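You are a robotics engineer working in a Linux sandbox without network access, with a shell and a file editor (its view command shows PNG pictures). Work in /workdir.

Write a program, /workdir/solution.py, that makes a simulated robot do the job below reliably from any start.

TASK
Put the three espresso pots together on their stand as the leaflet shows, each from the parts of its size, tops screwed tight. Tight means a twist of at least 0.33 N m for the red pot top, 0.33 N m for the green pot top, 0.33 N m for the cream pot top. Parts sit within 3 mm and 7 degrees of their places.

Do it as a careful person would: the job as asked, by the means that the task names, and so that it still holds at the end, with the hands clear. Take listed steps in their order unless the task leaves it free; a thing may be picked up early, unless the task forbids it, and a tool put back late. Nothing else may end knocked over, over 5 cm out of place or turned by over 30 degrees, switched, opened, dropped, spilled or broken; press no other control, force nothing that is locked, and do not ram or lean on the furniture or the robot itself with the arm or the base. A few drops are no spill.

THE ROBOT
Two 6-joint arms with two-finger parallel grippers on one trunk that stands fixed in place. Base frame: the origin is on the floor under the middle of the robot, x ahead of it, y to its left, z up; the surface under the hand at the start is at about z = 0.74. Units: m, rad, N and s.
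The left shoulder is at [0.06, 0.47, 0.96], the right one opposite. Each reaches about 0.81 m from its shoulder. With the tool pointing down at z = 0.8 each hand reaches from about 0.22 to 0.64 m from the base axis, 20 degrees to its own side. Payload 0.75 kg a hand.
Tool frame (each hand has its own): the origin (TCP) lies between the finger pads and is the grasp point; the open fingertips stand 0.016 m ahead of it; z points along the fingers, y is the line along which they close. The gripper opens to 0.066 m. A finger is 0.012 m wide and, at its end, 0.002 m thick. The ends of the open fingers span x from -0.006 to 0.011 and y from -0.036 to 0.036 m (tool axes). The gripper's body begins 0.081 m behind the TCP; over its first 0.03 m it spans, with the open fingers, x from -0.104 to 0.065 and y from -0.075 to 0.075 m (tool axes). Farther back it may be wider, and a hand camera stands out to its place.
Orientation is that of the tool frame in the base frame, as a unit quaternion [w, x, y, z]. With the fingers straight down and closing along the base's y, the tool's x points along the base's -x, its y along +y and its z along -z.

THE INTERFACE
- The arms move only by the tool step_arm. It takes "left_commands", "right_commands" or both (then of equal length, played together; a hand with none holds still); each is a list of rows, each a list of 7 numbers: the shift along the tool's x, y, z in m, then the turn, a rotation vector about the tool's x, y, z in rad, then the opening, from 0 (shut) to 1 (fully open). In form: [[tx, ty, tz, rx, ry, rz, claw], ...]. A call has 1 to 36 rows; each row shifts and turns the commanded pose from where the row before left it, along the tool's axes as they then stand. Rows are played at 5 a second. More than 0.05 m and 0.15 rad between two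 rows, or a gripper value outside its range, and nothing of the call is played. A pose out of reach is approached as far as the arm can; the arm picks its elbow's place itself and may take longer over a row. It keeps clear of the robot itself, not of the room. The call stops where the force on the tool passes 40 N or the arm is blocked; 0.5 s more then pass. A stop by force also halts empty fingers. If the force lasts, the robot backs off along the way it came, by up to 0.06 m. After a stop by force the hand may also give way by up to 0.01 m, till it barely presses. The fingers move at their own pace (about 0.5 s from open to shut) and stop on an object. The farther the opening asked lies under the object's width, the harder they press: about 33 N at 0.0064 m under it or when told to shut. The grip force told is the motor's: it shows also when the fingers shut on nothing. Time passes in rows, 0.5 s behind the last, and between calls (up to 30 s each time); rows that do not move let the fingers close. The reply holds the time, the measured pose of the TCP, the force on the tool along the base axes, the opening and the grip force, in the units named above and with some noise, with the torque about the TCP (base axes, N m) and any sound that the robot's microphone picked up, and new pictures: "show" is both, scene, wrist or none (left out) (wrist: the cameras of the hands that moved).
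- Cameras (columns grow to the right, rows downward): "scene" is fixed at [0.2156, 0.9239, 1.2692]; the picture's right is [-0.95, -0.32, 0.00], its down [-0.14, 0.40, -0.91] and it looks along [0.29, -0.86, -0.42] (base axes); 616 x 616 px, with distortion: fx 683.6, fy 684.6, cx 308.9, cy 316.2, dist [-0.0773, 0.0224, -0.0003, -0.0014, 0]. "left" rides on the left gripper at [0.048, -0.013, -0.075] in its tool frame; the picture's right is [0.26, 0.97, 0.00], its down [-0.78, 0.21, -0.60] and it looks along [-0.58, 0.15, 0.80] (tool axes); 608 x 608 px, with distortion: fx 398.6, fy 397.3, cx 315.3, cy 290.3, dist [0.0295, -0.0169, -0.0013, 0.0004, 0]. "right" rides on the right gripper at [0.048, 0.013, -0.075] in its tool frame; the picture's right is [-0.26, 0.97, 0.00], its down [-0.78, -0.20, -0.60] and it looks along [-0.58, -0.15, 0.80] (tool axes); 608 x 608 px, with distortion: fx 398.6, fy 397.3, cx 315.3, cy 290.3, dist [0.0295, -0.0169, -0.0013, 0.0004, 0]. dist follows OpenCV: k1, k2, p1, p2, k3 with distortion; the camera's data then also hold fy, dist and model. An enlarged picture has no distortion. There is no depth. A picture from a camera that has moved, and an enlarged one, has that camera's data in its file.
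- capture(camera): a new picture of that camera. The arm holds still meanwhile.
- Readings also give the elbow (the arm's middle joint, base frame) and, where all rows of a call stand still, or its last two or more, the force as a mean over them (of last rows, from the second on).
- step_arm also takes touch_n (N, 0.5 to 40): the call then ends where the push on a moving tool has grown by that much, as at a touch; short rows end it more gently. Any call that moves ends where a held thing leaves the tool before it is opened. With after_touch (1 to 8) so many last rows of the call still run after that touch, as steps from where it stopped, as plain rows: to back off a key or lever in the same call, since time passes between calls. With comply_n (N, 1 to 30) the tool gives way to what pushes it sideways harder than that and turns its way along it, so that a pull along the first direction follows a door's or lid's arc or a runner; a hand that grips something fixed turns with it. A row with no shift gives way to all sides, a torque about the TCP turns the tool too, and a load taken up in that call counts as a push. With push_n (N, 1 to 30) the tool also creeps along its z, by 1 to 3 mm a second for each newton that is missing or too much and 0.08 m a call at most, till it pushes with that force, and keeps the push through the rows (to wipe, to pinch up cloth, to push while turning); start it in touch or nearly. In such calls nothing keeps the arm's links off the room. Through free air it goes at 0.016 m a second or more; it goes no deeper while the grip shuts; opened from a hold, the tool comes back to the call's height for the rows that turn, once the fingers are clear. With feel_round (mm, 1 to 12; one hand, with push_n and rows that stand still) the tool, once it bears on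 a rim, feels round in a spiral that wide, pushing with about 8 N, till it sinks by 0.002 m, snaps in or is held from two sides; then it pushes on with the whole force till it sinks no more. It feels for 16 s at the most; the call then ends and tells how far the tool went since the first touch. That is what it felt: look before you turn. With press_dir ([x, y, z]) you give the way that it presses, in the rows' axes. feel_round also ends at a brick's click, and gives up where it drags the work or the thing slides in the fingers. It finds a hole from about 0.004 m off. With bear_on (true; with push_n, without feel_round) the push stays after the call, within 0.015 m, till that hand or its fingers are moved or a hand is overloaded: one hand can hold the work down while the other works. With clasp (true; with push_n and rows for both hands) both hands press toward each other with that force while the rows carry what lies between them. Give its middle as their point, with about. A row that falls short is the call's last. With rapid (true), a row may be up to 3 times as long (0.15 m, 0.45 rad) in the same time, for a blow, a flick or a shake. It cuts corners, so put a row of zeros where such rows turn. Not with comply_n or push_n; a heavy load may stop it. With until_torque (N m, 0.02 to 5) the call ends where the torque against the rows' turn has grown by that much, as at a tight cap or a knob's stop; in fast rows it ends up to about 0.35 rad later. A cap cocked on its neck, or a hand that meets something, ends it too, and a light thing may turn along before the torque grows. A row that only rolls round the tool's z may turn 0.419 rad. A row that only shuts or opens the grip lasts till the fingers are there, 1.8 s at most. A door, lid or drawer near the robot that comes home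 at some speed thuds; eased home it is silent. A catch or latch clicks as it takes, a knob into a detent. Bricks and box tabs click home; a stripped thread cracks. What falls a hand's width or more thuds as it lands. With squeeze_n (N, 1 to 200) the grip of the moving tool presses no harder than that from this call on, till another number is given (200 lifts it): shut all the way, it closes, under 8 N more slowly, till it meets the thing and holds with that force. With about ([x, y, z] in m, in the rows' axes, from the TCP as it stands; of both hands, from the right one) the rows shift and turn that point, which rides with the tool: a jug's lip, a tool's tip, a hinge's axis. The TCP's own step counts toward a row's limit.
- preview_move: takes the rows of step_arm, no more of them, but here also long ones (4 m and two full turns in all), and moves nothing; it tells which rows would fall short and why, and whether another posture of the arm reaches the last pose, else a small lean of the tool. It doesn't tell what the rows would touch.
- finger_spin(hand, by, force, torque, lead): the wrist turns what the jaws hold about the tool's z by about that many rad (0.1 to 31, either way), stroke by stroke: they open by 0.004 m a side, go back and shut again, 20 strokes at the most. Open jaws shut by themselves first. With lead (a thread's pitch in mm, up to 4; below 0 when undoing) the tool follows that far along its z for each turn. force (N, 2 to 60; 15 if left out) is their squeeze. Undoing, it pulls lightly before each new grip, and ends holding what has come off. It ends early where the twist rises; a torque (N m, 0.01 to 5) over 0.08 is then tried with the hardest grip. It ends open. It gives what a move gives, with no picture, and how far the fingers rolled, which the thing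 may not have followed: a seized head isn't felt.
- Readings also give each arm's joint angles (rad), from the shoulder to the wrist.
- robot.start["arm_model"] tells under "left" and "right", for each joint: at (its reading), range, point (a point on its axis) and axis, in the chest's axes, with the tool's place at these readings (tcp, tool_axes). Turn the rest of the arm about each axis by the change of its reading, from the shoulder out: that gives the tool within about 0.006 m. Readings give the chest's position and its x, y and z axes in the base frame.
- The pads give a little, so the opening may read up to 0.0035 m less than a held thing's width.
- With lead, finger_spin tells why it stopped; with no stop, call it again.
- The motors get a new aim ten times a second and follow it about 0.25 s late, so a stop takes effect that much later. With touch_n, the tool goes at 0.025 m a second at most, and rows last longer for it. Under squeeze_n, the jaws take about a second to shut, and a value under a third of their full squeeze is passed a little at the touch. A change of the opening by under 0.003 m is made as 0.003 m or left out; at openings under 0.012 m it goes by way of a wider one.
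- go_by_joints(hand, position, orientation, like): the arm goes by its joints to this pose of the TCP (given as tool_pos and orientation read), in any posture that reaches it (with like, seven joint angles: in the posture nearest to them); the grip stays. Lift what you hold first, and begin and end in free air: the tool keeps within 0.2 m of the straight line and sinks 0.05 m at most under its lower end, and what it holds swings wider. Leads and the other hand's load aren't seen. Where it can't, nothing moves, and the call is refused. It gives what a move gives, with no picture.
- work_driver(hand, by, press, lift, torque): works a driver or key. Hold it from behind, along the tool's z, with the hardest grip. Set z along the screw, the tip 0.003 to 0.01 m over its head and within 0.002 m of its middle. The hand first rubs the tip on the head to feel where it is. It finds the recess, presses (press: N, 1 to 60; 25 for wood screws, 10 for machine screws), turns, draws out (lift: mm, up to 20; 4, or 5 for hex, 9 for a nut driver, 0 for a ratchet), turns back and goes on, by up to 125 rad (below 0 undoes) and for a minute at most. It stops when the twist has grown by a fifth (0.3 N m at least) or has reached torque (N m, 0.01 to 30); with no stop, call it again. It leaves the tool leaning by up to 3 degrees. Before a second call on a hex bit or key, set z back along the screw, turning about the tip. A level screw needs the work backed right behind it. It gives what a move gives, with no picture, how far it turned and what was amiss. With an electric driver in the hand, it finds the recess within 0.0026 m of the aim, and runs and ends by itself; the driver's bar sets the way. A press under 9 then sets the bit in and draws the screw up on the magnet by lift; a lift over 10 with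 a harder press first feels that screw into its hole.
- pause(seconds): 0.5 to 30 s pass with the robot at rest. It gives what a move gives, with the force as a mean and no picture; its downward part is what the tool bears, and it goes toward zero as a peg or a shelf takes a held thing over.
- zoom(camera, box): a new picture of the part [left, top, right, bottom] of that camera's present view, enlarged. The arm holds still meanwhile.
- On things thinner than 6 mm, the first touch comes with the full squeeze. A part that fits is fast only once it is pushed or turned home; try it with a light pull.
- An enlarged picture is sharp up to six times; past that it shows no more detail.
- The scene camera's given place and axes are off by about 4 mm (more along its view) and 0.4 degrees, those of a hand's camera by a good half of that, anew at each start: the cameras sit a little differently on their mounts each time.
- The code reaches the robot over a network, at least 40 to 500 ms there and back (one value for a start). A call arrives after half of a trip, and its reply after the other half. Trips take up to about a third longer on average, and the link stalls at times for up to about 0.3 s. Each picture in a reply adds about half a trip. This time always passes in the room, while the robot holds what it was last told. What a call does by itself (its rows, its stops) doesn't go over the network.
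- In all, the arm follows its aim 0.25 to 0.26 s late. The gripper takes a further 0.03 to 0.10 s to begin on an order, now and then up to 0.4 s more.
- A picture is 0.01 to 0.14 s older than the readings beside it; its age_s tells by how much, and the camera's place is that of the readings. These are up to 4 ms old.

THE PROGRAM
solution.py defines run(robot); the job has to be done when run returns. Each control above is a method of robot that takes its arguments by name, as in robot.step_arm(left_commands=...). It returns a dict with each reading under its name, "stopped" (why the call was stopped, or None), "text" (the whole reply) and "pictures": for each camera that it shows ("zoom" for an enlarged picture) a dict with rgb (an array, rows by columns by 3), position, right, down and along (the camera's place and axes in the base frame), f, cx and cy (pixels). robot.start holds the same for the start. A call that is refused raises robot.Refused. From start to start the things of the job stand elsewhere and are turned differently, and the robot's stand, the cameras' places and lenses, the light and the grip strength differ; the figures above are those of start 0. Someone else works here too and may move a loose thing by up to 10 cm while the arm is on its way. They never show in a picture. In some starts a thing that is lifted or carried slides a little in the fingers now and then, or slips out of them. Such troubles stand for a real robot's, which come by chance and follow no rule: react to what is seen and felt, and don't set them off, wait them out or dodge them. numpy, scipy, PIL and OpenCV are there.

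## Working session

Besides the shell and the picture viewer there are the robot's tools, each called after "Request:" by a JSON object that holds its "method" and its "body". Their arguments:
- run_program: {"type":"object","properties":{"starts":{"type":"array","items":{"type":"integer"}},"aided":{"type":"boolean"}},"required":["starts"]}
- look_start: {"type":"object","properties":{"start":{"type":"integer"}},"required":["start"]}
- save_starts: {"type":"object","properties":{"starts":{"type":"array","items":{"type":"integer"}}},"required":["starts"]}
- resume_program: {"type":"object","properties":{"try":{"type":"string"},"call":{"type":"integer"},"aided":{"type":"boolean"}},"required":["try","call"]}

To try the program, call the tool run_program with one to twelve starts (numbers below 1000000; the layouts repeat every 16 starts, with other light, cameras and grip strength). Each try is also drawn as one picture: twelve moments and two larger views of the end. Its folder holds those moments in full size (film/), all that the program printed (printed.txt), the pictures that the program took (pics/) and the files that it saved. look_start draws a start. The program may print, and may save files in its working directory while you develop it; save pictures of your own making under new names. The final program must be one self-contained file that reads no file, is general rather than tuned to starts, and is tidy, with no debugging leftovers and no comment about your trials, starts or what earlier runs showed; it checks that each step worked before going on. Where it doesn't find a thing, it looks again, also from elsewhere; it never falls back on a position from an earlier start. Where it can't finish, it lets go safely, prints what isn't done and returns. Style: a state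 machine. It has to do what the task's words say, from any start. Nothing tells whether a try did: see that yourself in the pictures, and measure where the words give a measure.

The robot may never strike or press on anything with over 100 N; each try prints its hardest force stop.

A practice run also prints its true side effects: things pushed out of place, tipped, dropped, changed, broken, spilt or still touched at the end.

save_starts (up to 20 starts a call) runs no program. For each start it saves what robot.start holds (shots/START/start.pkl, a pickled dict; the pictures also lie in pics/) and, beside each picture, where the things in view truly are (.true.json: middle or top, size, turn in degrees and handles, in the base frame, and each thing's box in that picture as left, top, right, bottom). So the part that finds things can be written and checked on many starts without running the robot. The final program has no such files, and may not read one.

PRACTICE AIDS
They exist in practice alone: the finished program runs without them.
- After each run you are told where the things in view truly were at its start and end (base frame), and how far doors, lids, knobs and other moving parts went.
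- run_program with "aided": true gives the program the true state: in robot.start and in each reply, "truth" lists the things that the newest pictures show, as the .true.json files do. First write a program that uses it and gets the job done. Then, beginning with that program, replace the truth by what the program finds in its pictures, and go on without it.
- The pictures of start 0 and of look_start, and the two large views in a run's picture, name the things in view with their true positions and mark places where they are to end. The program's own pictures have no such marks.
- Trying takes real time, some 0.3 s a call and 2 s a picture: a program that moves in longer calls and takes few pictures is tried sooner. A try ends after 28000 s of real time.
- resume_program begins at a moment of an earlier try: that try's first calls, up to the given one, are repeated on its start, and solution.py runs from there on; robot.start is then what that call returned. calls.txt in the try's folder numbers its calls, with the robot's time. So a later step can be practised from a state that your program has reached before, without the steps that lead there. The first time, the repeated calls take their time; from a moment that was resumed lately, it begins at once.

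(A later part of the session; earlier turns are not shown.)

```bash
cd /workdir && wc -l src/*.py && cat src/10_base.py src/20_arm.py
```

```text
   88 src/10_base.py
  242 src/20_arm.py
  177 src/30_vision.py
  136 src/40_shapes.py
  217 src/42_parts.py
  249 src/45_search.py
  107 src/50_hand.py
  174 src/60_plan.py
  395 src/70_job.py
 1785 total
import itertools
from collections import namedtuple

import cv2
import numpy as np
from scipy import fft, special
from scipy.spatial.transform import Rotation

MM = 0.001
DEG = np.pi / 180
X, Y, Z = 0, 1, 2
TABLE = 0.74
BOARD = TABLE + 8 * MM


class Trouble(Exception):
    """A step did not have the outcome that it should have."""


# ---------------------------------------------------------------- geometry

def turn(axis, angle):
    """Pose (4 x 4) turned about a coordinate axis; an array of angles gives an array of poses."""
    angle = np.asarray(angle, float)
    pose = np.zeros(angle.shape + (4, 4)) + np.eye(4)
    i, j = (axis + 1) % 3, (axis + 2) % 3
    pose[..., i, i] = pose[..., j, j] = np.cos(angle)
    pose[..., j, i] = np.sin(angle)
    pose[..., i, j] = -np.sin(angle)
    return pose


def shift(x=0.0, y=0.0, z=0.0):
    pose = np.eye(4)
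    pose[:3, 3] = x, y, z
    return pose


def nudged(pose, step):
    """The pose shifted by step[:3] and turned about its own origin by step[3:], in the outer axes."""
    result = pose.copy()
    result[:3, 3] += step[:3]
    result[:3, :3] = cv2.Rodrigues(np.array(step[3:6], float))[0] @ pose[:3, :3]
    return result


def between(first, second):
    """The step that nudges the first pose into the second."""
    twist = Rotation.from_matrix(second[:3, :3] @ first[:3, :3].T).as_rotvec()
    return np.r_[second[:3, 3] - first[:3, 3], twist]


def inverse(pose):
    return np.linalg.inv(pose)


def apply(pose, points):
    return np.asarray(points) @ np.swapaxes(pose[..., :3, :3], -1, -2) + (
        pose[..., None, :3, 3] if pose.ndim > 2 else pose[:3, 3])


def length(vectors):
    return np.linalg.norm(vectors, axis=-1)


def unit(vectors):
    return vectors / (length(vectors)[..., None] + 1e-12)


def wrapped(angle, period=2 * np.pi):
    return (angle + period / 2) % period - period / 2


def tilt_of(pose):
    return np.arccos(np.clip(pose[2, 2], -1, 1))


def lying(pose):
    return tilt_of(pose) > 45 * DEG


def yaw_of(pose):
    return np.arctan2(pose[1, 0] - pose[0, 1], pose[0, 0] + pose[1, 1])


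def tool_down(heading, lean=0.0):
    """Tool pose with the fingers down, leant toward the heading and closing across it."""
    return turn(Z, heading) @ turn(Y, np.pi - lean)


# ---------------------------------------------------------------- the arms

UPPER_ARM, FOREARM, HAND, ELBOW_BEND = 0.3059, 0.3001, 0.1998, 0.196
FULL_OPENING = 66 * MM
REAL_JOINTS = [0, 1, 3, 4, 5, 6]
JOINT_RANGE = np.array([[-3.0, -1.7, 0.5, -2.95, 0.17, -3.0], [3.0, 1.205, 3.0, 2.95, 2.14, 3.0]])
LAG = np.array([[-2, 0, -7, -1, -5, -2], [2, 6, 1, 1, -1, 2]]) * 1e-3
SHOULDER_LAG_PER_LEVER = np.array([-0.09, -0.025])
STIFFNESS = np.array([170, 275, 280, 75, 75, 14.0])
STEP_DOUBT = np.array([1.2, 1.5, 2.5, 2, 2.5, 3]) * 1e-3
REVERSAL_DOUBT = np.array([1.6, 9, 4, 2.2, 3.2, 3.5]) * 1e-3


class Arm:
    """Kinematics of one arm, and moves that allow for the sag and friction of its soft joints.

    Joint vectors are as the motors read them. Poses are true ones: they include the joint
    offsets, the flex and the base's misplacement that the calibration has found.
    """

    def __init__(self, robot, side):
        self.robot, self.side = robot, side
        self.mirror = -1 if side == "left" else 1
        self.signs = np.array([self.mirror, 1, 1, self.mirror, 1, self.mirror])
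        start = robot.start
        self.shoulder = np.add(start["arm_model"][side]["point"][1], start["chest position"])
        self.offsets, self.flex, self.base = np.zeros(6), np.zeros(6), np.eye(4)
        self.trim = np.zeros(6)
        self.rising = np.ones(6, bool)
        self.claw = 1.0
        self.read(start)
        self.aim = self.q.copy()
        tool = self.frames(self.q)[5]
        self.mount = inverse(tool) @ camera_pose(start["pictures"][side])

    def frames(self, q):
        """The frame of each joint; the last is the tool's."""
        q = np.asarray(q)
        waist = shift(*self.shoulder) @ turn(Z, q[..., 0])
        upper = waist @ turn(Y, q[..., 1] + ELBOW_BEND)
        fore = upper @ shift(z=UPPER_ARM) @ turn(Y, q[..., 2] - ELBOW_BEND)
        roll = fore @ shift(z=FOREARM) @ turn(Z, q[..., 3])
        wrist = roll @ turn(Y, q[..., 4])
        return waist, upper, fore, roll, wrist, wrist @ shift(z=HAND) @ turn(Z, q[..., 5])

    def jacobian(self, q, point=(0, 0, 0)):
        """Motion of a point of the tool, and the tool's turn, per radian of each joint."""
        frames = self.frames(q)
        tip = (frames[5] @ shift(*point))[..., :3, 3]
        axes = np.stack([f[..., :3, k] for f, k in zip(frames, (Z, Y, Y, Z, Y, Z))], -2)
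        levers = tip[..., None, :] - np.stack([f[..., :3, 3] for f in frames], -2)
        return np.swapaxes(np.concatenate([np.cross(axes, levers), axes], -1), -1, -2)

    def levers(self, q):
        return -self.jacobian(q)[..., 2, :]

    def pose(self, q=None):
        q = self.q if q is None else q
        return self.base @ self.frames(q + self.offsets + self.flex * self.levers(q))[5]

    def solve(self, pose):
        """Joint angles of an ideal arm for a tool pose; NaN where it is out of reach."""
        wrist = pose[..., :3, 3] - HAND * pose[..., :3, 2] - self.shoulder
        waist = np.arctan2(wrist[..., 1], wrist[..., 0])
        out, up = np.hypot(wrist[..., 0], wrist[..., 1]), wrist[..., 2]
        cosine = (out ** 2 + up ** 2 - UPPER_ARM ** 2 - FOREARM ** 2) / (2 * UPPER_ARM * FOREARM)
        bend = np.arccos(np.where(np.abs(cosine) < 1, cosine, np.nan))
        upper = np.arctan2(out, up) - np.arctan2(FOREARM * np.sin(bend), UPPER_ARM + FOREARM * np.cos(bend))
        m = turn(Y, -upper - bend) @ turn(Z, -waist) @ pose
        return np.stack([waist, upper - ELBOW_BEND, bend + ELBOW_BEND,
                         np.arctan2(m[..., 1, 2], m[..., 0, 2]), np.arccos(np.clip(m[..., 2, 2], -1, 1)),
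                         np.arctan2(m[..., 2, 1], -m[..., 2, 0])], -1)

    def joints(self, pose):
        """The readings at which the tool truly has this pose."""
        q = self.solve(inverse(self.base) @ pose) - self.offsets
        return q - self.flex * self.levers(q)

    def margin(self, q):
        """How far joint vectors stay within the usable range; negative if they do not."""
        return np.nan_to_num(np.minimum(q - JOINT_RANGE[0], JOINT_RANGE[1] - q).min(-1), nan=-1.0)

    def read(self, reply):
        """Takes in the readings of a reply; the finely given TCP refines the coarse joint angles."""
        q = np.array(reply[self.side + "_joint angles"])[REAL_JOINTS] * self.signs
        slope = self.jacobian(q)[:3]
        miss = reply[self.side + "_tool_pos"] - self.frames(q)[5][:3, 3]
        self.q = q + slope.T @ np.linalg.solve(slope @ slope.T + 0.03 * np.eye(3), miss)
        self.opening = reply[self.side + "_opening"]
        self.reply = reply
        return reply

    def lag(self, q, rising):
        """How far the command has to lead the joints while each of them rises or falls."""
        lag = np.where(rising, LAG[1], LAG[0])
        lag[1] += SHOULDER_LAG_PER_LEVER[int(rising[1])] * self.levers(q)[1]
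        return lag

    def rows(self, aims, claw):
        """Rows for step_arm that take the commanded pose through these joint vectors."""
        rows = []
        poses = self.frames(np.vstack([self.aim, aims]))[5]
        for last, pose in zip(poses, poses[1:]):
            step = between(last, pose)
            count = int(max(length(step[:3]) / 0.049, length(step[3:]) / 0.148)) + 1
            for k in range(count):
                axes = nudged(last, step * k / count)[:3, :3]
                rows.append([*(step[:3] @ axes / count), *(step[3:] @ axes / count), claw])
        self.aim = np.array(aims[-1])
        return np.array(rows).tolist()

    def send(self, aims, **options):
        rows = self.rows(aims, self.claw)
        for first in range(0, len(rows), 36):
            command = {self.side + "_commands": rows[first:first + 36]}
            reply = self.read(self.robot.step_arm(**command, **options))
            if reply["stopped"]:
                self.aim, self.trim, self.rising[1] = self.q.copy(), np.zeros(6), True
                raise Trouble(f"the {self.side} arm was stopped: {reply['stopped']}")
        return reply

    def synchronise(self):
        """Makes the commanded pose known again by sending the arm to where it already is."""
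        self.aim = self.q + self.lag(self.q, np.array([1, 0, 0, 1, 0, 1], bool)) * 0.7
        pose = self.frames(self.aim)[5]
        x, y, z, w = Rotation.from_matrix(pose[:3, :3]).as_quat()
        self.read(self.robot.go_by_joints(hand=self.side, position=pose[:3, 3].tolist(), orientation=[w, x, y, z],
                                          like=self.reply[self.side + "_joint angles"]))

    def paced(self, path, speed):
        """One joint vector a row along the path, with a gentle start and end."""
        poses = self.frames(path)[5]
        turned = length(np.diff(poses[:, :3, :3], axis=0).reshape(-1, 9)) / np.sqrt(2)
        cost = np.max([length(np.diff(poses[:, :3, 3], axis=0)) / 0.04, turned / 0.125,
                       np.abs(np.diff(path, axis=0)).max(1) / 0.2], axis=0) / speed
        cost = np.r_[0, np.cumsum(cost + 1e-9)]
        count = int(np.ceil(cost[-1] + 1.4))
        steps = np.minimum(np.minimum(np.arange(count), np.arange(count)[::-1]) + 1.0, 2.5)
        moments = np.cumsum(steps) / steps.sum() * cost[-1]
        return np.stack([np.interp(moments, cost, column) for column in path.T], 1)

    def order(self, q, point=(0, 0, 0), push=0):
        """The command that holds the arm at q while a point of the tool pushes down with so many newtons."""
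        return q + self.lag(q, self.rising) + self.trim - push * self.jacobian(q, point)[Z] / STIFFNESS

    def follow(self, path, speed=1.0, rest=0, point=(0, 0, 0), push=0):
        """Moves along a path of joint vectors. After a rest in free air, the lag that is left trims the next move."""
        if self.margin(path[1:]).min() < -0.04:
            raise Trouble(f"a pose is out of the {self.side} arm's reach")
        points = self.paced(path, speed)
        aims = []
        for step, q in zip(np.diff(np.vstack([path[0], points]), axis=0), points):
            self.rising = np.where(np.abs(step) > 3e-4, step > 0, self.rising)
            self.trim = self.trim * np.exp(-np.abs(step).max() / 0.2)
            aims.append(self.order(q, point, push))
        self.send(aims + aims[-1:] * rest)
        if rest and not push:
            self.learn_trim()

    def press(self, q, point, pushes, opening):
        """Stays at q, sets the fingers, and pushes down with each force in turn."""
        self.open_to(opening)
        self.send([self.order(q, point, push) for push in pushes])

    def learn_trim(self):
        self.trim = np.clip(self.aim - self.q - self.lag(self.q, self.rising), -0.025, 0.025)

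    def straight(self, *poses):
        """Joint path along straight lines from the present pose through the poses."""
        corners = [self.pose(), *poses]
        return self.joints(np.array([corners[0]] + [
            nudged(a, between(a, b) * share) for a, b in zip(corners, corners[1:]) for share in np.linspace(0.1, 1, 10)]))

    def glide(self, *poses, **options):
        self.follow(self.straight(*poses), **options)

    def withdraw(self, step, speed=0.4):
        """Shifts the tool by a step, or as much of it as the arm can."""
        path = self.straight(shift(*step) @ self.pose())
        able = np.cumprod(self.margin(path[1:]) > -0.04).sum()
        if able:
            self.follow(path[:able + 1], speed)

    def miss(self, pose, point):
        """The step that takes a point of the tool to where this pose has it."""
        return between(self.pose() @ shift(*point), pose @ shift(*point))

    def inch(self, step, point, scale):
        """A small step of a point of the tool, by the joints that are the least likely to stick or jump."""
        slope, wanted = self.jacobian(self.q, point) / scale[:, None], step / scale
        best, least = np.zeros(6), np.inf
        for chosen in map(np.array, itertools.product((False, True), repeat=6)):
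            if chosen.any():
                change = np.zeros(6)
                change[chosen] = np.linalg.lstsq(slope[:, chosen], wanted, rcond=None)[0]
                doubt = np.where((change > 0) == self.rising, STEP_DOUBT, REVERSAL_DOUBT) + 0.1 * np.abs(change)
                cost = np.sum((wanted - slope @ change) ** 2) + 0.5 * np.sum((doubt * length(slope.T))[chosen] ** 2)
                if cost < least:
                    best, least = change, cost
        rising = np.where(best != 0, best > 0, self.rising)
        aim = self.aim + best + self.lag(self.q, rising) - self.lag(self.q, self.rising)
        self.rising = rising
        self.send([aim])

    def settle(self, pose, point=(0, 0, 0), across=0.4 * MM, along=0.7 * MM, tries=8):
        """Inches through free air until a point of the tool is where this pose has it."""
        scale = np.array([across, across, along, 0.025, 0.025, 0.05])
        for left in range(tries, -1, -1):
            miss = self.miss(pose, point)
            close = max(length(miss[:2]) / across, *np.abs(miss / scale)[2:]) < 1
            if close or not left:
                self.learn_trim()
                return close
            self.inch(miss, point, scale)

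    def sink(self, pose, point, stride=3 * MM):
        """Lowers a point of the tool straight toward its place until it is there or held up; returns the height left."""
        scale = np.array([0.4 * MM, 0.4 * MM, 1 * MM, 0.03, 0.03, 0.06])
        owed = 0.0
        while True:
            miss = self.miss(pose, point)
            if miss[Z] > 0 or owed > (6.5 if miss[Z] < -2 * MM else 2.5) * MM:
                return -miss[Z]
            step = min(stride, 1 * MM - miss[Z])
            self.inch(np.r_[miss[:2], -step, miss[3:]], point, scale)
            owed = max(0.0, 0.9 * owed + step - (self.miss(pose, point)[Z] - miss[Z]))

    def open_to(self, opening):
        """Sets the opening that the fingers take with the next move."""
        self.claw = float(np.clip(opening / FULL_OPENING, 0, 1))

    def grip(self, opening, rest=0, **options):
        self.open_to(opening)
        return self.send([self.aim] * (1 + rest), **options)


def camera_pose(picture):
    pose = shift(*picture["position"])
    pose[:3, :3] = Rotation.from_matrix(np.array([picture[k] for k in ("right", "down", "along")]).T).as_matrix()
    return pose
```

```bash
cd /workdir && cat src/30_vision.py src/40_shapes.py
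```

```text
# ---------------------------------------------------------------- pictures and edge fitting

class View:
    """A picture with its camera's pose, and the part of it that the fingers cover."""

    def __init__(self, picture, pose):
        self.rgb, self.pose = picture["rgb"], pose
        self.focal = np.array([picture["f"], picture.get("fy", picture["f"])])
        self.centre = np.array([picture["cx"], picture["cy"]])
        self.distortion = np.array(picture.get("dist", np.zeros(5)), float)
        self.size = np.array(self.rgb.shape[1::-1])
        self.image, self.blurs = cv2.GaussianBlur(self.rgb.astype(np.float32), (0, 0), 0.8), {}
        self.covered = np.zeros(self.rgb.shape[:2], np.uint8)

    @property
    def eye(self):
        return self.pose[:3, 3]

    def project(self, points):
        local = (np.asarray(points) - self.eye) @ self.pose[:3, :3]
        depth = np.maximum(local[..., 2], 5 * MM)
        x, y = local[..., 0] / depth, local[..., 1] / depth
        k1, k2, p1, p2, k3 = self.distortion
        r2 = np.minimum(x * x + y * y, 2.0)
        gain = 1 + r2 * (k1 + r2 * (k2 + r2 * k3))
        return np.stack([x * gain + 2 * p1 * x * y + p2 * (r2 + 2 * x * x),
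                         y * gain + p1 * (r2 + 2 * y * y) + 2 * p2 * x * y], -1) * self.focal + self.centre

    def scale(self, point):
        """Pixels per metre at a point."""
        return self.focal[0] / max((point - self.eye) @ self.pose[:3, 2], 0.02)

    def blurred(self, width):
        level = max(0, round(np.log2(width)))
        if level not in self.blurs:
            self.blurs[level] = cv2.GaussianBlur(self.rgb, (0, 0), 0.6 * 2 ** level)
        return self.blurs[level]

    def cover(self, hulls):
        for hull in hulls:
            corners = np.clip(self.project(hull), -20000, 20000).astype(np.int32)
            cv2.fillConvexPoly(self.covered, cv2.convexHull(corners), 1)

    def shows(self, pixels):
        inside = np.all((pixels > 3) & (pixels < self.size - 4), axis=-1)
        index = np.clip(pixels, 0, self.size - 1).astype(int)
        return inside & (self.covered[index[..., 1], index[..., 0]] == 0)

    def sample(self, pixels, image=None):
        grid = np.asarray(pixels, np.float32)
        grid = grid if grid.ndim == 3 else grid[None]
        values = cv2.remap(self.image if image is None else image, grid[..., 0], grid[..., 1], cv2.INTER_LINEAR,
                           borderMode=cv2.BORDER_REPLICATE).astype(np.float32)
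        return values if np.ndim(pixels) == 3 else values[0]

    def find_edges(self, pixels, normals, signed, reach):
        """Offset along each normal to the likeliest edge within reach, and its strength."""
        steps = np.arange(-reach - 1.5, reach + 1.51, 0.5)
        line = pixels[:, None] + normals[:, None] * steps[:, None]
        side = normals[:, None, ::-1] * [1.5, -1.5]
        profile = sum(self.sample(line + k * side) for k in (-1, 0, 1)) / 3
        change = profile[:, 2:] - profile[:, :-2]
        slope = np.where(signed[:, None], change.mean(2), length(change) / np.sqrt(3))
        middle, steps = slope[:, 1:-1], steps[2:-2]
        peak = (middle >= slope[:, :-2]) & (middle > slope[:, 2:]) & (middle > 1.0)
        merit = np.where(peak, np.abs(middle) ** 0.7 * np.exp(-0.5 * (1.3 * steps / reach) ** 2), 0)
        row, best = np.arange(len(pixels)), merit.argmax(1)
        a, b, c = (slope[row, best + k] for k in range(3))
        return steps[best] + 0.25 * (a - c) / np.minimum(a - 2 * b + c, -1e-6), np.where(merit.max(1) > 0, b, 0)


def hidden(points, eye, hiders):
    found = np.zeros(len(points), bool)
    for hider in hiders:
        back = inverse(hider.pose)
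        found |= hider.shape.hides(apply(back, points), apply(back, eye), 1 * MM)
    return found


class Outline:
    """The edges of a shape that one view should show, as points with normals in the picture.

    A shape lists an edge point as nine numbers: its place, its tangent, and the direction
    of the brighter side (zero if that may be either).
    """

    def __init__(self, shape, pose, view, hiders=()):
        edges = shape.edges(apply(inverse(pose), view.eye))
        points = apply(pose, edges[:, :3])
        keep = view.shows(view.project(points))
        keep[keep] = ~hidden(points[keep], view.eye, hiders)
        self.view, self.local = view, edges[keep, :3]
        self.pixels = view.project(points[keep])
        along, bright = (view.project(apply(pose, self.local + 1e-4 * edges[keep, k:k + 3])) - self.pixels
                         for k in (3, 6))
        self.normals = unit(along)[:, ::-1] * [1, -1]
        self.normals[(bright * self.normals).sum(1) < 0] *= -1
        self.signed = edges[keep, 6:].any(1)
        self.offsets, self.strengths = np.zeros((2, len(self.local)))

    def search(self, reach):
        if len(self.local):
            self.offsets, self.strengths = self.view.find_edges(self.pixels, self.normals, self.signed, reach)
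        return self

    def misses(self, pose):
        """Distances in pixels from the edges found to the shape at this pose."""
        return ((self.view.project(apply(pose, self.local)) - self.pixels) * self.normals).sum(1) - self.offsets


def slid(shape, pose, views, reach, hiders=(), axes=np.eye(3)):
    """The pose slid along the first two axes to where the views show the shape's edges best, and that merit."""
    step = max(0.5 * MM, reach / 16, 1 / max(view.scale(pose[:3, 3]) for view in views))
    grid = np.array(list(itertools.product(np.arange(-reach, reach + step / 2, step), repeat=2)))
    merit, count = np.zeros(len(grid)), 10
    for view in views:
        outline = Outline(shape, pose, view, hiders)
        if len(outline.local):
            points, width = apply(pose, outline.local), max(1.0, step * view.scale(pose[:3, 3]))
            slope = np.stack([view.project(points + MM * axes[:, k]) - outline.pixels for k in (X, Y)], 1) / MM
            pixels, across = outline.pixels[:, None] + grid @ slope, outline.normals[:, None] * width
            change = view.sample(pixels + across, view.blurred(width)) - view.sample(pixels - across, view.blurred(width))
            strength = np.where(outline.signed[:, None], change.mean(2), 0.8 * length(change) / np.sqrt(3))
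            merit += np.tanh(strength / 25).sum(0)
            count += len(points)
    best = np.argmax(merit * (1 - 0.1 * (length(grid) / reach) ** 2))
    return shift(*(axes[:, :2] @ grid[best])) @ pose, merit[best] / count


class Fit:
    """Pose of a shape that best matches the edges in some views, held near a prior by its spread.

    The spread gives standard deviations of a step (shift, turn) in the given axes.
    """

    def __init__(self, shape, prior, spread, views, reaches, hiders=(), start=None, axes=np.eye(3)):
        self.pose = prior if start is None else start
        stiffness = np.kron(np.eye(2), axes.T) / np.array(spread)[:, None]
        for reach in reaches:
            pixels = [max(1.5, reach * view.scale(self.pose[:3, 3])) for view in views]
            self.outlines = [Outline(shape, self.pose, v, hiders).search(p) for v, p in zip(views, pixels)]
            counts = [len(outline.local) for outline in self.outlines]
            soft = np.repeat(np.maximum(np.array(pixels) / 5, 0.5), counts)
            strengths = np.concatenate([outline.strengths for outline in self.outlines])
            trust = np.clip(strengths / 8, 0, 1) * 0.1 / soft ** 2
            slope = np.stack([self.misses(nudged(self.pose, step)) for step in np.eye(6) * 1e-6], 1)
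            slope = (slope - self.misses(self.pose)[:, None]) / 1e-6
            for width in (4, 2, 1, 1):
                misses = self.misses(self.pose)
                weights = trust / (1 + (misses / soft / width) ** 2) ** 1.5
                self.information = slope.T @ (slope * weights[:, None])
                pull = slope.T @ (weights * misses) + stiffness.T @ stiffness @ between(prior, self.pose)
                self.pose = nudged(self.pose, -np.linalg.solve(self.information + stiffness.T @ stiffness, pull))
        self.count = len(strengths)
        hits = np.clip(strengths / 5, 0, 1) * np.exp(-0.5 * (self.misses(self.pose) / (1.6 * soft)) ** 2)
        self.support = hits.sum() / (self.count + 10)

    def misses(self, pose):
        return np.concatenate([outline.misses(pose) for outline in self.outlines])


def line_edge(start, end, bright=(0, 0, 0), count=20):
    start, end = np.array(start, float), np.array(end, float)
    shares = (np.arange(count)[:, None] + 0.5) / count
    return np.hstack([start + shares * (end - start), np.tile([*unit(end - start), *bright], (count, 1))])


def ring_edge(radius, height, outward=0, upward=0, sides=0, count=60):
    """A level circle or polygon; the brighter side lies so far outward and upward of it."""
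    angle = (np.arange(count) + 0.5) * 2 * np.pi / count
    facing = angle - wrapped(angle - np.pi / sides, 2 * np.pi / sides) if sides else angle
    radius = radius * np.cos(np.pi / sides) / np.cos(angle - facing) if sides else radius
    cos, sin, one = np.cos(facing), np.sin(facing), np.ones(count)
    return np.stack([radius * np.cos(angle), radius * np.sin(angle), height * one, -sin, cos, 0 * one,
                     outward * cos, outward * sin, upward * one], 1)


# ---------------------------------------------------------------- shapes

class Fingers:
    """Both fingers at an opening, in the tool frame. Lengths of one finger are in mm from its inner face."""

    TIP = np.array([3.0, 0, 16]) * MM
    BLADE = [(-1.8, 0, 16), (7.8, 0, 16), (7.8, 2.2, 16), (-1.8, 2.2, 16),
             (-19, 4.7, -32), (-19, 23, -32), (22, 4.7, -32), (18, 23, -32)]
    KNUCKLE = [(x, y, z) for y in (4.7, 25) for x, z in ((-19, -32), (24, -32), (33, -42), (33, -56), (20, -70), (-27, -58))]

    def __init__(self, opening):
        self.opening = opening

    def both(self, points):
        points = np.array(points) * MM + [0, self.opening / 2, 0]
        return points, points * [1, -1, 1]

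    def hulls(self, margin=0.7 * MM):
        return [hull + margin * np.sign(hull - hull.mean(0)) for hull in self.both(self.BLADE) + self.both(self.KNUCKLE)]

    def points(self):
        blade = np.linspace(self.BLADE[:4], np.array(self.BLADE)[[4, 6, 7, 5]], 5).reshape(-1, 3)
        return np.vstack(self.both(np.vstack([blade, self.KNUCKLE])))

    def edges(self, eye):
        corners = self.both([(4.7, 0, 16), (-0.7, 0, 16), (-2.6, 0.2, 13.7), (-18.3, 4.56, -30),
                             (8.42, 2.95, 14), (13.25, 13.42, -10)])
        return np.vstack([edge for side, c in zip((1, -1), corners) for edge in (
            line_edge(c[0], c[1], (0, -side, 1), 10), line_edge(c[2], c[3], (-1, -side, 0), 30),
            line_edge(c[4], c[5], (0, side, 1), 30))])


class Body:
    """A shape at a pose."""

    def __init__(self, shape, pose):
        self.shape, self.pose = shape, pose


class Ring:
    """A ring seat of the stand; the origin lies on the deck in its middle."""

    TOP, WALL, BEVEL = 6 * MM, 4.5 * MM, 0.75 * MM

    def __init__(self, size):
        self.radius, self.height = (37.6 + 4 * size) * MM, 0.0

    def edges(self, eye):
        found = []
        for radius, facing in ((self.radius, 1), (self.radius - self.WALL, -1)):
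            for height, upward in ((self.TOP - self.BEVEL, 1), (self.BEVEL, -1)):
                ring = ring_edge(radius, height, upward=upward)
                found.append(ring[facing * (unit(ring[:, :2]) * unit(eye - ring[:, :3])[:, :2]).sum(1) > 0.15])
        return np.vstack(found)


class Stand:
    """The board with its three ring seats; the origin lies under its middle."""

    HALF, DECK = np.array([125, 108.5]) * MM, 12 * MM
    RINGS = [Ring(size) for size in range(3)]
    SEATS = np.array([(-72.0, -55.25, 12), (68.27, -53.25, 12), (0.17, 55.13, 12)]) * MM
    SPOTS = np.array([(-88, 70, 12), (88, 70, 12), (-3, -78, 12)]) * MM

    def edges(self, eye):
        found = [ring.edges(eye - seat) + np.r_[seat, np.zeros(6)] for ring, seat in zip(self.RINGS, self.SEATS)]
        corners = np.array([(1, 1), (-1, 1), (-1, -1), (1, -1)]) * (self.HALF - 0.6 * MM)
        for a, b in zip(corners, np.roll(corners, -1, 0)):
            outward = unit(a + b)
            if outward @ (eye[:2] - a) < 0:
                found.append(line_edge([*a, self.DECK], [*b, self.DECK], [*outward, 0], 40))
        return np.vstack(found)


class Leaflet:
    """The leaning card; the origin lies under the middle of its lower edge."""

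    FACE = shift(z=4 * MM) @ turn(Y, 30 * DEG)
    HALF_WIDTH, HEIGHT = 211 * MM, 300 * MM
    CORNERS = apply(FACE, np.array([(0, 1, 1), (0, 1, 0), (0, -1, 0), (0, -1, 1)]) * [0, HALF_WIDTH, HEIGHT])

    def edges(self, eye):
        return np.vstack([line_edge(a, b, count=40) for a, b in zip(self.CORNERS, self.CORNERS[1:])])


class Lathe:
    """A part that is round or ten-sided about its z axis, with the origin under its middle.

    All is given in mm. slices: (height, inner radius, outer radius) from bottom to top;
    faceted: the heights between which it is ten-sided; rims: (radius, height, outward, upward)
    as for ring_edge; flanks: (radius, height, radius, height, outward) of walls seen in outline;
    ribs: (radius, height, radius, height) of the edges between the ten sides.
    """

    def __init__(self, slices, rims, flanks=(), faceted=(0, 0), ribs=()):
        self.slices, self.faceted = np.array(slices) * MM, np.array(faceted) * MM
        self.rims, self.flanks = rims, flanks
        self.height, self.radius = self.slices[-1, 0], self.slices[:, 2].max()
        self.levels = np.unique(np.r_[self.slices[:, 0], np.arange(0, self.height, 4 * MM)])
        corners = turn(Z, np.arange(10) * np.pi / 5)[:, :3, :3] * MM
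        self.rings = np.vstack(
            [ring_edge(r * MM, z * MM, outward, upward, 10 * self.is_faceted(z * MM)) for r, z, outward, upward in rims]
            + [line_edge(corner @ [r0, 0, z0], corner @ [r1, 0, z1], count=5) for r0, z0, r1, z1 in ribs for corner in corners])

    def is_faceted(self, height):
        return (height > self.faceted[0]) & (height < self.faceted[1])

    def walls(self, heights):
        return (np.interp(heights, self.slices[:, 0], self.slices[:, k]) for k in (1, 2))

    def hides(self, points, eye, margin):
        """Which points have this part between them and the eye."""
        rise = (eye[2] - points[:, 2:]) + 1e-9
        share = (self.levels - points[:, 2:]) / rise
        x, y = (points[:, k:k + 1] + share * (eye[k] - points[:, k:k + 1]) for k in (X, Y))
        facet = np.cos(wrapped(np.arctan2(y, x) - np.pi / 10, np.pi / 5)) / np.cos(np.pi / 10)
        radius = np.hypot(x, y) * np.where(self.is_faceted(self.levels), facet, 1)
        inner, outer = self.walls(self.levels)
        passed = (share < 1) & (share * np.abs(rise) > 0.3 * MM)
        outside, within = passed & (radius > outer + margin), passed & (radius < inner - margin)
        starts_outside = np.hypot(points[:, 0], points[:, 1]) > np.mean([*self.walls(points[:, 2])], 0) + margin
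        starts_outside &= points[:, 2] < self.height - 4 * MM
        return (passed & ~outside & ~within).any(1) | ((outside.any(1) | starts_outside) & within.any(1))

    def edges(self, eye):
        found = [self.rings]
        bearing, distance = np.arctan2(eye[1], eye[0]), np.hypot(eye[0], eye[1])
        for r0, z0, r1, z1, outward in self.flanks:
            cosine = (r0 * MM + (eye[2] - z0 * MM) * (r1 - r0) / (z1 - z0)) / (distance + 1e-9)
            for angle in bearing + np.arccos(cosine) * np.array([1, -1]) if abs(cosine) < 1 else ():
                out = np.array([np.cos(angle), np.sin(angle), 0])
                found.append(line_edge((r0 * out + [0, 0, z0]) * MM, (r1 * out + [0, 0, z1]) * MM, outward * out, 10))
        found = np.vstack(found)
        return found[~self.hides(found[:, :3], eye, 0)]
```

```bash
cd /workdir && cat src/42_parts.py src/50_hand.py
```

```text
# ---------------------------------------------------------------- the parts

SIZES = ("small", "medium", "large")
SPINS = np.arange(20) * np.pi / 10

# Colours, as the ranges of log(red / green) and log(blue / green).
METAL = (-0.04, 0.08), (-0.12, 0.04)
RED = (0.6, 5.0), (-0.8, 0.5)
GREEN = (-1.5, -0.25), (-0.6, -0.15)
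CREAM = (0.0, 0.26), (-0.45, -0.06)
BROWN = (0.22, 0.45), (-0.7, -0.38)


class Part:
    """A thing on the table. Lengths in the class attributes are in mm.

    LIFTS: the heights over the table at which it may stand. TOPPLED: the tilts, in degrees, at which it may lie.
    LEAST: the support from which a fit counts as a find. PATCH: where its colour is taken, as shares
    of its first rim. SQUEEZE: the grip in N. ENTRY: the height over its place at which it is still free.
    """

    LIFTS, TOPPLED, LEAST, PATCH, COLOURS = (0, 4, 8, 12), (), 0.4, (0.4, 0.7), (METAL,) * 3
    PLAY = 0.002, 0.0005, 0.002, 0.01, 0.15, 0.05
    STOP, level, bite, tight = -1, 0.0, 0.0, True
    RESTS_ON, SQUEEZE, ENTRY, PITCHES, AWKWARD, SPINS = None, 10, 8, np.arange(-16, 22) / 20, 1.0, SPINS

    def __init__(self, size):
        self.size, self.name = size, f"{SIZES[size]} {type(self).__name__.lower()}"
        self.pose, self.placed, self.setbacks = None, False, 0
        self.shape = self.form(4 * size, 8 * size)
        self.middle = np.array([0, 0, self.shape.height * 0.7])

    def likeness(self, colours, pose):
        """How well some pixels agree with this part's colour, from 0 to 1. Metal on its side mirrors the table."""
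        if self.COLOURS[self.size] == METAL and lying(pose):
            return 1.0
        red, green, blue = np.median(colours, 0) + 1
        hue, (low, high) = np.log([red / green, blue / green]), np.transpose(self.COLOURS[self.size])
        return np.exp(-0.5 * (length(hue - np.clip(hue, low, high)) / 0.08) ** 2)

    def oriented(self, pose, views):
        """The pose turned to agree with the views; most parts look the same all round."""
        return pose

    def patch(self):
        radius, height = self.shape.rims[0][:2]
        return np.vstack([ring_edge(radius * share * MM, height * MM, count=16)[:, :3] for share in self.PATCH])

    def points(self):
        return np.vstack([ring_edge(radius, height, count=8)[:, :3] for height, _, radius in self.shape.slices])

    def levelled(self, pose):
        """The pose made upright about its first rim, if it nearly is."""
        rim = shift(z=self.shape.rims[0][1] * MM)
        return shift(*(pose @ rim)[:3, 3]) @ turn(Z, yaw_of(pose)) @ inverse(rim) if tilt_of(pose) < 4 * DEG else pose

    def over(self):
        """The height over a grasp at which the fingertips are clear of it."""
        return self.shape.radius + 10 * MM if lying(self.pose) else self.depth + self.bite + 7 * MM

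    def hover(self):
        """The height over its place at which it is clear of what takes it."""
        return max(self.ENTRY * MM, -self.level) + 6 * MM

    def lowest(self, pose):
        """The height of its lowest point at a pose."""
        return pose[2, 3] + (self.shape.slices[:, 0] * pose[2, 2] - self.shape.slices[:, 2] * np.sin(tilt_of(pose))).min()

    def distance(self, points):
        """How far points are from the cylinder round it."""
        local = apply(inverse(self.pose), points)
        return np.maximum(np.hypot(local[..., X], local[..., Y]) - self.shape.radius,
                          np.abs(local[..., Z] - self.shape.height / 2) - self.shape.height / 2)

    def restings(self):
        """Its poses when it has toppled onto the origin."""
        poses = [turn(Y, tilt * DEG) @ turn(Z, np.pi / 10) for tilt in self.TOPPLED]
        return [shift(*-apply(pose, self.middle)[:2], -self.lowest(pose)) @ pose for pose in poses]

    def clashes(self, pose, other):
        """Whether it would be in the other part's place at this pose."""
        apart = length((apply(pose, self.middle) - apply(other.pose, other.middle))[:2])
        return apart < 0.7 * (self.shape.radius + other.shape.radius) and {type(self), type(other)} != {Cup, Basket}

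    def grasps(self, pitch):
        """Sets of like tool poses in the part's frame. The pads touch it at a depth under its top, a bite behind their tips."""
        pad = Fingers.TIP + [2 * MM * np.sin(2 * pitch), 0, -self.bite]
        return [turn(Z, SPINS) @ shift(z=self.shape.height - self.depth) @ tool_down(0, pitch) @ shift(*-pad)]


class Boiler(Part):
    TOPPLED, SQUEEZE, ENTRY = (101,), 20, 9

    def form(self, wider, taller):
        neck, base, top = 22.65 + wider, 32 + wider, 50 + taller
        self.width, self.depth, self.bite = 2 * neck * MM, 2.5 * MM, 5.5 * MM
        return Lathe([(0, 0, base), (2.5, 0, base), (top - 14.1, neck - 4.4, neck + 1.5), (top - 14, neck - 4.4, neck + 2.4),
                      (top - 10.6, neck - 4.4, neck + 2.4), (top - 10.5, neck - 4.4, neck), (top, neck - 4.4, neck)],
                     [(neck - 4.4, top, 1, 0), (neck, top, 0, 0), (neck + 2.4, top - 10.6, 0, 0), (base, 2.5, 0, 0)],
                     faceted=(-1, top - 14.05), ribs=[(base + 0.05, 2.5, neck + 1.55, top - 14.1)])


class Basket(Part):
    LIFTS, TOPPLED, LEAST, SQUEEZE = (0, 8, 11), (66,), 0.4, 8
    STOP, RESTS_ON, PITCHES, AWKWARD = 2, Boiler, np.r_[np.arange(-18, 19) / 10, 0.85, 0.95], 0.7

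    def form(self, wider, taller):
        flange, cup, top = 22 + wider, 17 + wider, 46 + taller
        floor, neck = top - 17 - wider / 2, top - 29 - wider * 0.75
        self.width, self.depth, self.bite = 2 * flange * MM, 4 * MM, 3.3 * MM
        self.level, self.ENTRY = (4.5 - top) * MM, 20 + wider / 2
        return Lathe([(0, 0, 4.5), (neck, 0, 4.5), (floor, 0, cup), (floor + 0.1, cup - 1.2, cup), (top - 4.6, cup - 1.2, cup),
                      (top - 4.5, cup - 1.2, flange), (top - 3.5, cup - 1.2, flange), (top - 3.4, cup - 1.2, cup),
                      (top, cup - 1.2, cup)],
                     [(cup - 1.2, top, 1, 0), (flange, top - 3.5, 0, 0), (cup, floor, 0, 0)],
                     [(4.5, 0, 4.5, neck, 0), (4.5, neck, cup, floor, 0), (cup, floor, cup, top - 5, 0)])


class Gasket(Part):
    LIFTS, LEAST, PATCH = (0, 8, 15), 0.45, (0.91,)
    STOP, RESTS_ON, level, PLAY = 2, Basket, -3.5 * MM, (0.003, 0.001, 0.003, 0.1, 0.1, 0.1)

    def form(self, wider, taller):
        outer = 22.5 + wider
        self.width, self.depth = 4.5 * MM, 2.7 * MM
        return Lathe([(0, outer - 4.5, outer), (3.5, outer - 4.5, outer)], [(outer, 3.5, -1, 0), (outer - 4.5, 3.5, 1, 0)])

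    def grasps(self, pitch):
        """It is taken by its wall, so that it stays round."""
        wall, height = self.shape.radius - self.width / 2, (0.8 + 3.5 * abs(np.sin(pitch))) * MM
        return [turn(Z, SPINS) @ shift(z=height) @ tool_down(0, pitch) @ shift(y=side * wall) @ shift(*-Fingers.TIP) for side in (1, -1)]


class Disc(Part):
    LIFTS, LEAST, SQUEEZE = (0, 8, 15), 0.55, 8
    STOP, RESTS_ON, level = 2, Basket, -3 * MM

    def form(self, wider, taller):
        outer = 22.5 + wider
        self.width, self.depth, self.bite = 2 * outer * MM, 0.5 * MM, 3.3 * MM
        return Lathe([(0, 0, outer - 7.5), (2.9, 0, outer - 7.5), (3, 0, outer), (4, 0, outer)], [(outer - 0.15, 4, 0, 0)])


class Top(Part):
    """Its frame is turned so that the handle is at the middle of the last side."""

    TOPPLED, COLOURS, SQUEEZE, ENTRY = (86,), (RED, GREEN, CREAM), 200, 13
    RESTS_ON, PITCHES, AWKWARD, HANDLE = Boiler, np.arange(-8, 9) / 10, 2.0, -np.pi / 10
    PLAY = 0.002, 0.002, 0.002, 0.05, 0.05, 0.05

    def form(self, wider, taller):
        rim, waist, collar, top = 31.6 + wider, 25 + wider, 27.2 + wider, 62 + taller
        self.width, self.depth, self.slope = 2.6 * MM, 14 * MM, np.arctan2(rim - waist, top - 16.5)
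        self.level, self.span, self.tight = -3 * MM, (2 * rim - 26) * MM, False
        return Lathe([(0, 0, collar), (14.5, 0, collar), (16.4, 0, waist), (16.5, waist - 2.6, waist), (top, rim - 2.6, rim)],
                     [(rim, top, 0, 0), (rim - 2.6, top, 1, 0), (collar, 0.3, 0, 0), (waist, 16.7, 0, 0)],
                     faceted=(16, top + 1), ribs=[(waist + 0.05, 17, rim + 0.05, top)])

    def grasps(self, pitch):
        """It is too wide for the gripper, and is taken by a side that has neither handle nor spout."""
        wall = (self.shape.radius - self.width / 2) * np.cos(np.pi / 10) - self.depth * np.tan(self.slope)
        sides = turn(Z, self.HANDLE + np.array([1, 2, 3, 4, 6, 7, 8, 9]) * np.pi / 5)
        return [sides @ shift(wall, 0, self.shape.height - self.depth) @ turn(Y, self.slope) @ turn(Z, way * np.pi / 2)
                @ shift(x=8 * MM * np.sin(pitch)) @ tool_down(0, pitch) @ shift(*-Fingers.TIP) for way in (1, -1)]

    def oriented(self, pose, views):
        """The pose turned by whole sides, so that the handle is where the views show a dark grey stripe."""
        poses, score = pose @ turn(Z, SPINS[::2]), np.r_[0.1, np.zeros(9)]
        stripes = [(self.shape.radius + out * MM, side * MM, self.shape.height - 7 * MM)
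                   for side in (-10, 0, 10) for out in (8, 12, 16, 20)]
        for view in views:
            pixels = view.project(apply(poses @ turn(Z, self.HANDLE), stripes))
            left, middle, right = np.log(view.sample(pixels) + 8).reshape(10, 3, 4, 3).swapaxes(0, 1)
            darker = np.clip(np.minimum(left.max(-1), right.max(-1)) - middle.max(-1), -0.1, 0.6)
            score += ((darker * (np.ptp(middle, axis=-1) < 0.35) - 0.1) * view.shows(pixels)[:, 4:8]).mean(1)
        return poses[score.argmax()]

    def distance(self, points):
        handle = apply(self.pose @ turn(Z, self.HANDLE), [self.shape.radius + 12 * MM, 0, self.shape.height - 15 * MM])
        return np.minimum(super().distance(points), length(points - handle) - 20 * MM)

    @staticmethod
    def hub(lean):
        """The point of the tool that stays in the middle of the rim while the spread fingers turn the top."""
        return np.array([2 + 12 * lean, 0, 0]) * MM

    def spread(self, way, shares):
        """The tool poses at these shares (from 1 to -1) of a stroke."""
        rim = shift(*apply(self.pose, [0, 0, self.shape.height]))
        return rim @ tool_down(way.heading + way.half * np.asarray(shares), way.lean) @ shift(*-self.hub(way.lean))


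class Lid(Part):
    LIFTS, LEAST, PATCH, COLOURS, SQUEEZE = (0, 4, 8), 0.45, (0.55, 0.8), (RED, GREEN, CREAM), 20
    RESTS_ON, level, SPINS = Top, -5 * MM, SPINS[::2]

    def form(self, wider, taller):
        rim = 31 + wider
        self.width, self.depth, self.bite = 15 * MM, 4 * MM, 7 * MM
        return Lathe([(0, 0, rim - 4.5), (4.9, 0, rim - 4.5), (5, 0, rim), (8.3, 0, rim), (17, 0, 5.5), (31, 0, 7.6), (33, 0, 4)],
                     [(rim, 8.3, 0, 0), (7.6, 31, 1, 0)], [(5.5, 18, 7.6, 31, 1)], faceted=(4.95, 15))


class Cup(Part):
    """A holder on the tray: no part of a pot, but in the way."""

    LIFTS, LEAST, COLOURS = (8,), 0.5, (BROWN,) * 3

    def form(self, wider, taller):
        outer, top = 19.2 + wider, 27 + taller
        return Lathe([(0, outer - 4, outer), (top, outer - 4, outer)],
                     [(outer - 4, top, 1, 0), (outer, top, 0, 0), (outer, 0.3, 0, 0)], [(outer, 0, outer, top, 0)])


STEPS = Boiler, Basket, Gasket, Disc, Top, Lid


# ---------------------------------------------------------------- an arm with its camera

class Hand(Arm):
    """An arm that looks with its camera."""

    def __init__(self, robot, side):
        super().__init__(robot, side)
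        self.lens = robot.start["pictures"][side]
        self.sightings, self.parked = [], False
        self.load, self.load_pose = None, None

    def look(self, at=None, radius=None):
        """A new view; enlarged to this radius round a point, if one is given."""
        camera = self.pose() @ self.mount
        if at is None:
            picture = self.robot.capture(camera=self.side)["pictures"][self.side]
        else:
            whole = View(self.lens, camera)
            half = int(np.clip(radius * whole.scale(at), 60, whole.size.min() // 2))
            column, row = np.clip(whole.project(at), half, whole.size - half).astype(int).tolist()
            box = [column - half, row - half, column + half, row + half]
            picture = self.robot.zoom(camera=self.side, box=box)["pictures"]["zoom"]
        return self.view_of(picture)

    def view_of(self, picture):
        view = View(picture, self.pose() @ self.mount)
        view.hand, view.joints = self, self.q.copy()
        view.cover([apply(self.pose(), hull) for hull in Fingers(self.opening).hulls()])
        return view

    def points(self):
        """Points of the fingers and of what they hold, in the tool frame."""
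        held = [apply(self.load_pose, self.load.points())] if self.load else []
        return np.vstack([Fingers(self.claw * FULL_OPENING if self.claw else self.opening).points()] + held)

    def find_mount(self, picture):
        """Corrects the camera's place on the gripper by where it sees the fingers. True if it saw them well."""
        fingers, view = Fingers(self.opening), View(picture, self.mount)
        start = slid(fingers, np.eye(4), [view], 12 * MM)[0]
        fit = Fit(fingers, np.eye(4), [4 * MM] * 3 + [0.003] * 3, [view],
                  np.array([5, 4, 3, 2, 1, 0.6]) * MM, start=start)
        if fit.support > 0.6:
            self.mount = inverse(fit.pose) @ self.mount
        return fit.support > 0.6

    def facing(self, target, distance, orientation):
        """The tool pose in this orientation that has the target between the fingertips in the picture."""
        eye = self.mount[:3, 3]
        pose = orientation.copy()
        pose[:3, 3] = target - orientation[:3, :3] @ (eye + distance * unit(Fingers.TIP + [6 * MM, 0, 0] - eye))
        return pose

    def heading_to(self, point):
        return np.arctan2(point[1] - self.shoulder[1], point[0] - self.shoulder[0])


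class Calibration:
    """The errors of both arms, and the stand's place, from sightings of the stand."""

    OFFSETS = [12, 12, 12, 40, 40, 40]
    FLEX = [10] * 6
    BASE = [10, 5, 2, 3, 3, 1]
    MOUNT = [0.5, 0.3, 0.4, 1.5, 2, 1]
    SPREAD = np.array([OFFSETS, FLEX, BASE, MOUNT]) * 1e-3
    USUAL_FLEX = np.array([0, -5, -8, -6, 4, 0]) * 1e-3

    def __init__(self, hands, stand):
        self.hands, self.stand, self.first = hands, stand, stand
        self.mounts = [hand.mount for hand in hands]
        self.values = np.zeros(3 + 24 * len(hands))

    def add(self, view, fit):
        """Notes where the stand was relative to the camera, and how sure that is."""
        axes = np.kron(np.eye(2), view.pose[:3, :3])
        doubt = np.linalg.inv(fit.information + np.eye(6)) + np.diag([0.4 * MM] * 3 + [0.0015] * 3) ** 2
        weight = np.linalg.cholesky(np.linalg.inv(axes.T @ doubt @ axes)).T
        view.hand.sightings.append((view.joints, inverse(view.pose) @ fit.pose, weight))

    def adopt(self, values):
        self.values = values
        self.stand = nudged(self.first, np.array([values[0], values[1], 0, 0, 0, values[2] * 4]) * 0.03)
        for hand, mount, own in zip(self.hands, self.mounts, values[3:].reshape(-1, 4, 6) * self.SPREAD):
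            hand.offsets, hand.flex = own[0], own[1] + self.USUAL_FLEX
            hand.base = nudged(shift(*hand.shoulder), own[2]) @ shift(*-hand.shoulder)
            hand.mount = nudged(np.eye(4), own[3]) @ mount

    def misses(self, values):
        self.adopt(values)
        found = [values]
        for hand in self.hands:
            if hand.sightings:
                joints, seen, weights = map(np.array, zip(*hand.sightings))
                expected = inverse(hand.pose(joints) @ hand.mount) @ self.stand
                twist = Rotation.from_matrix(seen[:, :3, :3] @ np.swapaxes(expected[:, :3, :3], 1, 2)).as_rotvec()
                found.append((weights @ np.c_[seen[:, :3, 3] - expected[:, :3, 3], twist][..., None]).ravel())
        return np.concatenate(found)

    def solve(self):
        values = self.values
        for width in (100, 5, 3, 3):
            misses = self.misses(values)
            slope = np.stack([self.misses(values + step) - misses for step in np.eye(len(values)) * 1e-5], 1) / 1e-5
            weights = np.where(np.arange(len(misses)) < len(values), 1, 1 / (1 + (misses / width) ** 2))
            values = values - np.linalg.solve(slope.T @ (slope * weights[:, None]), slope.T @ (weights * misses))
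        self.adopt(values)
```

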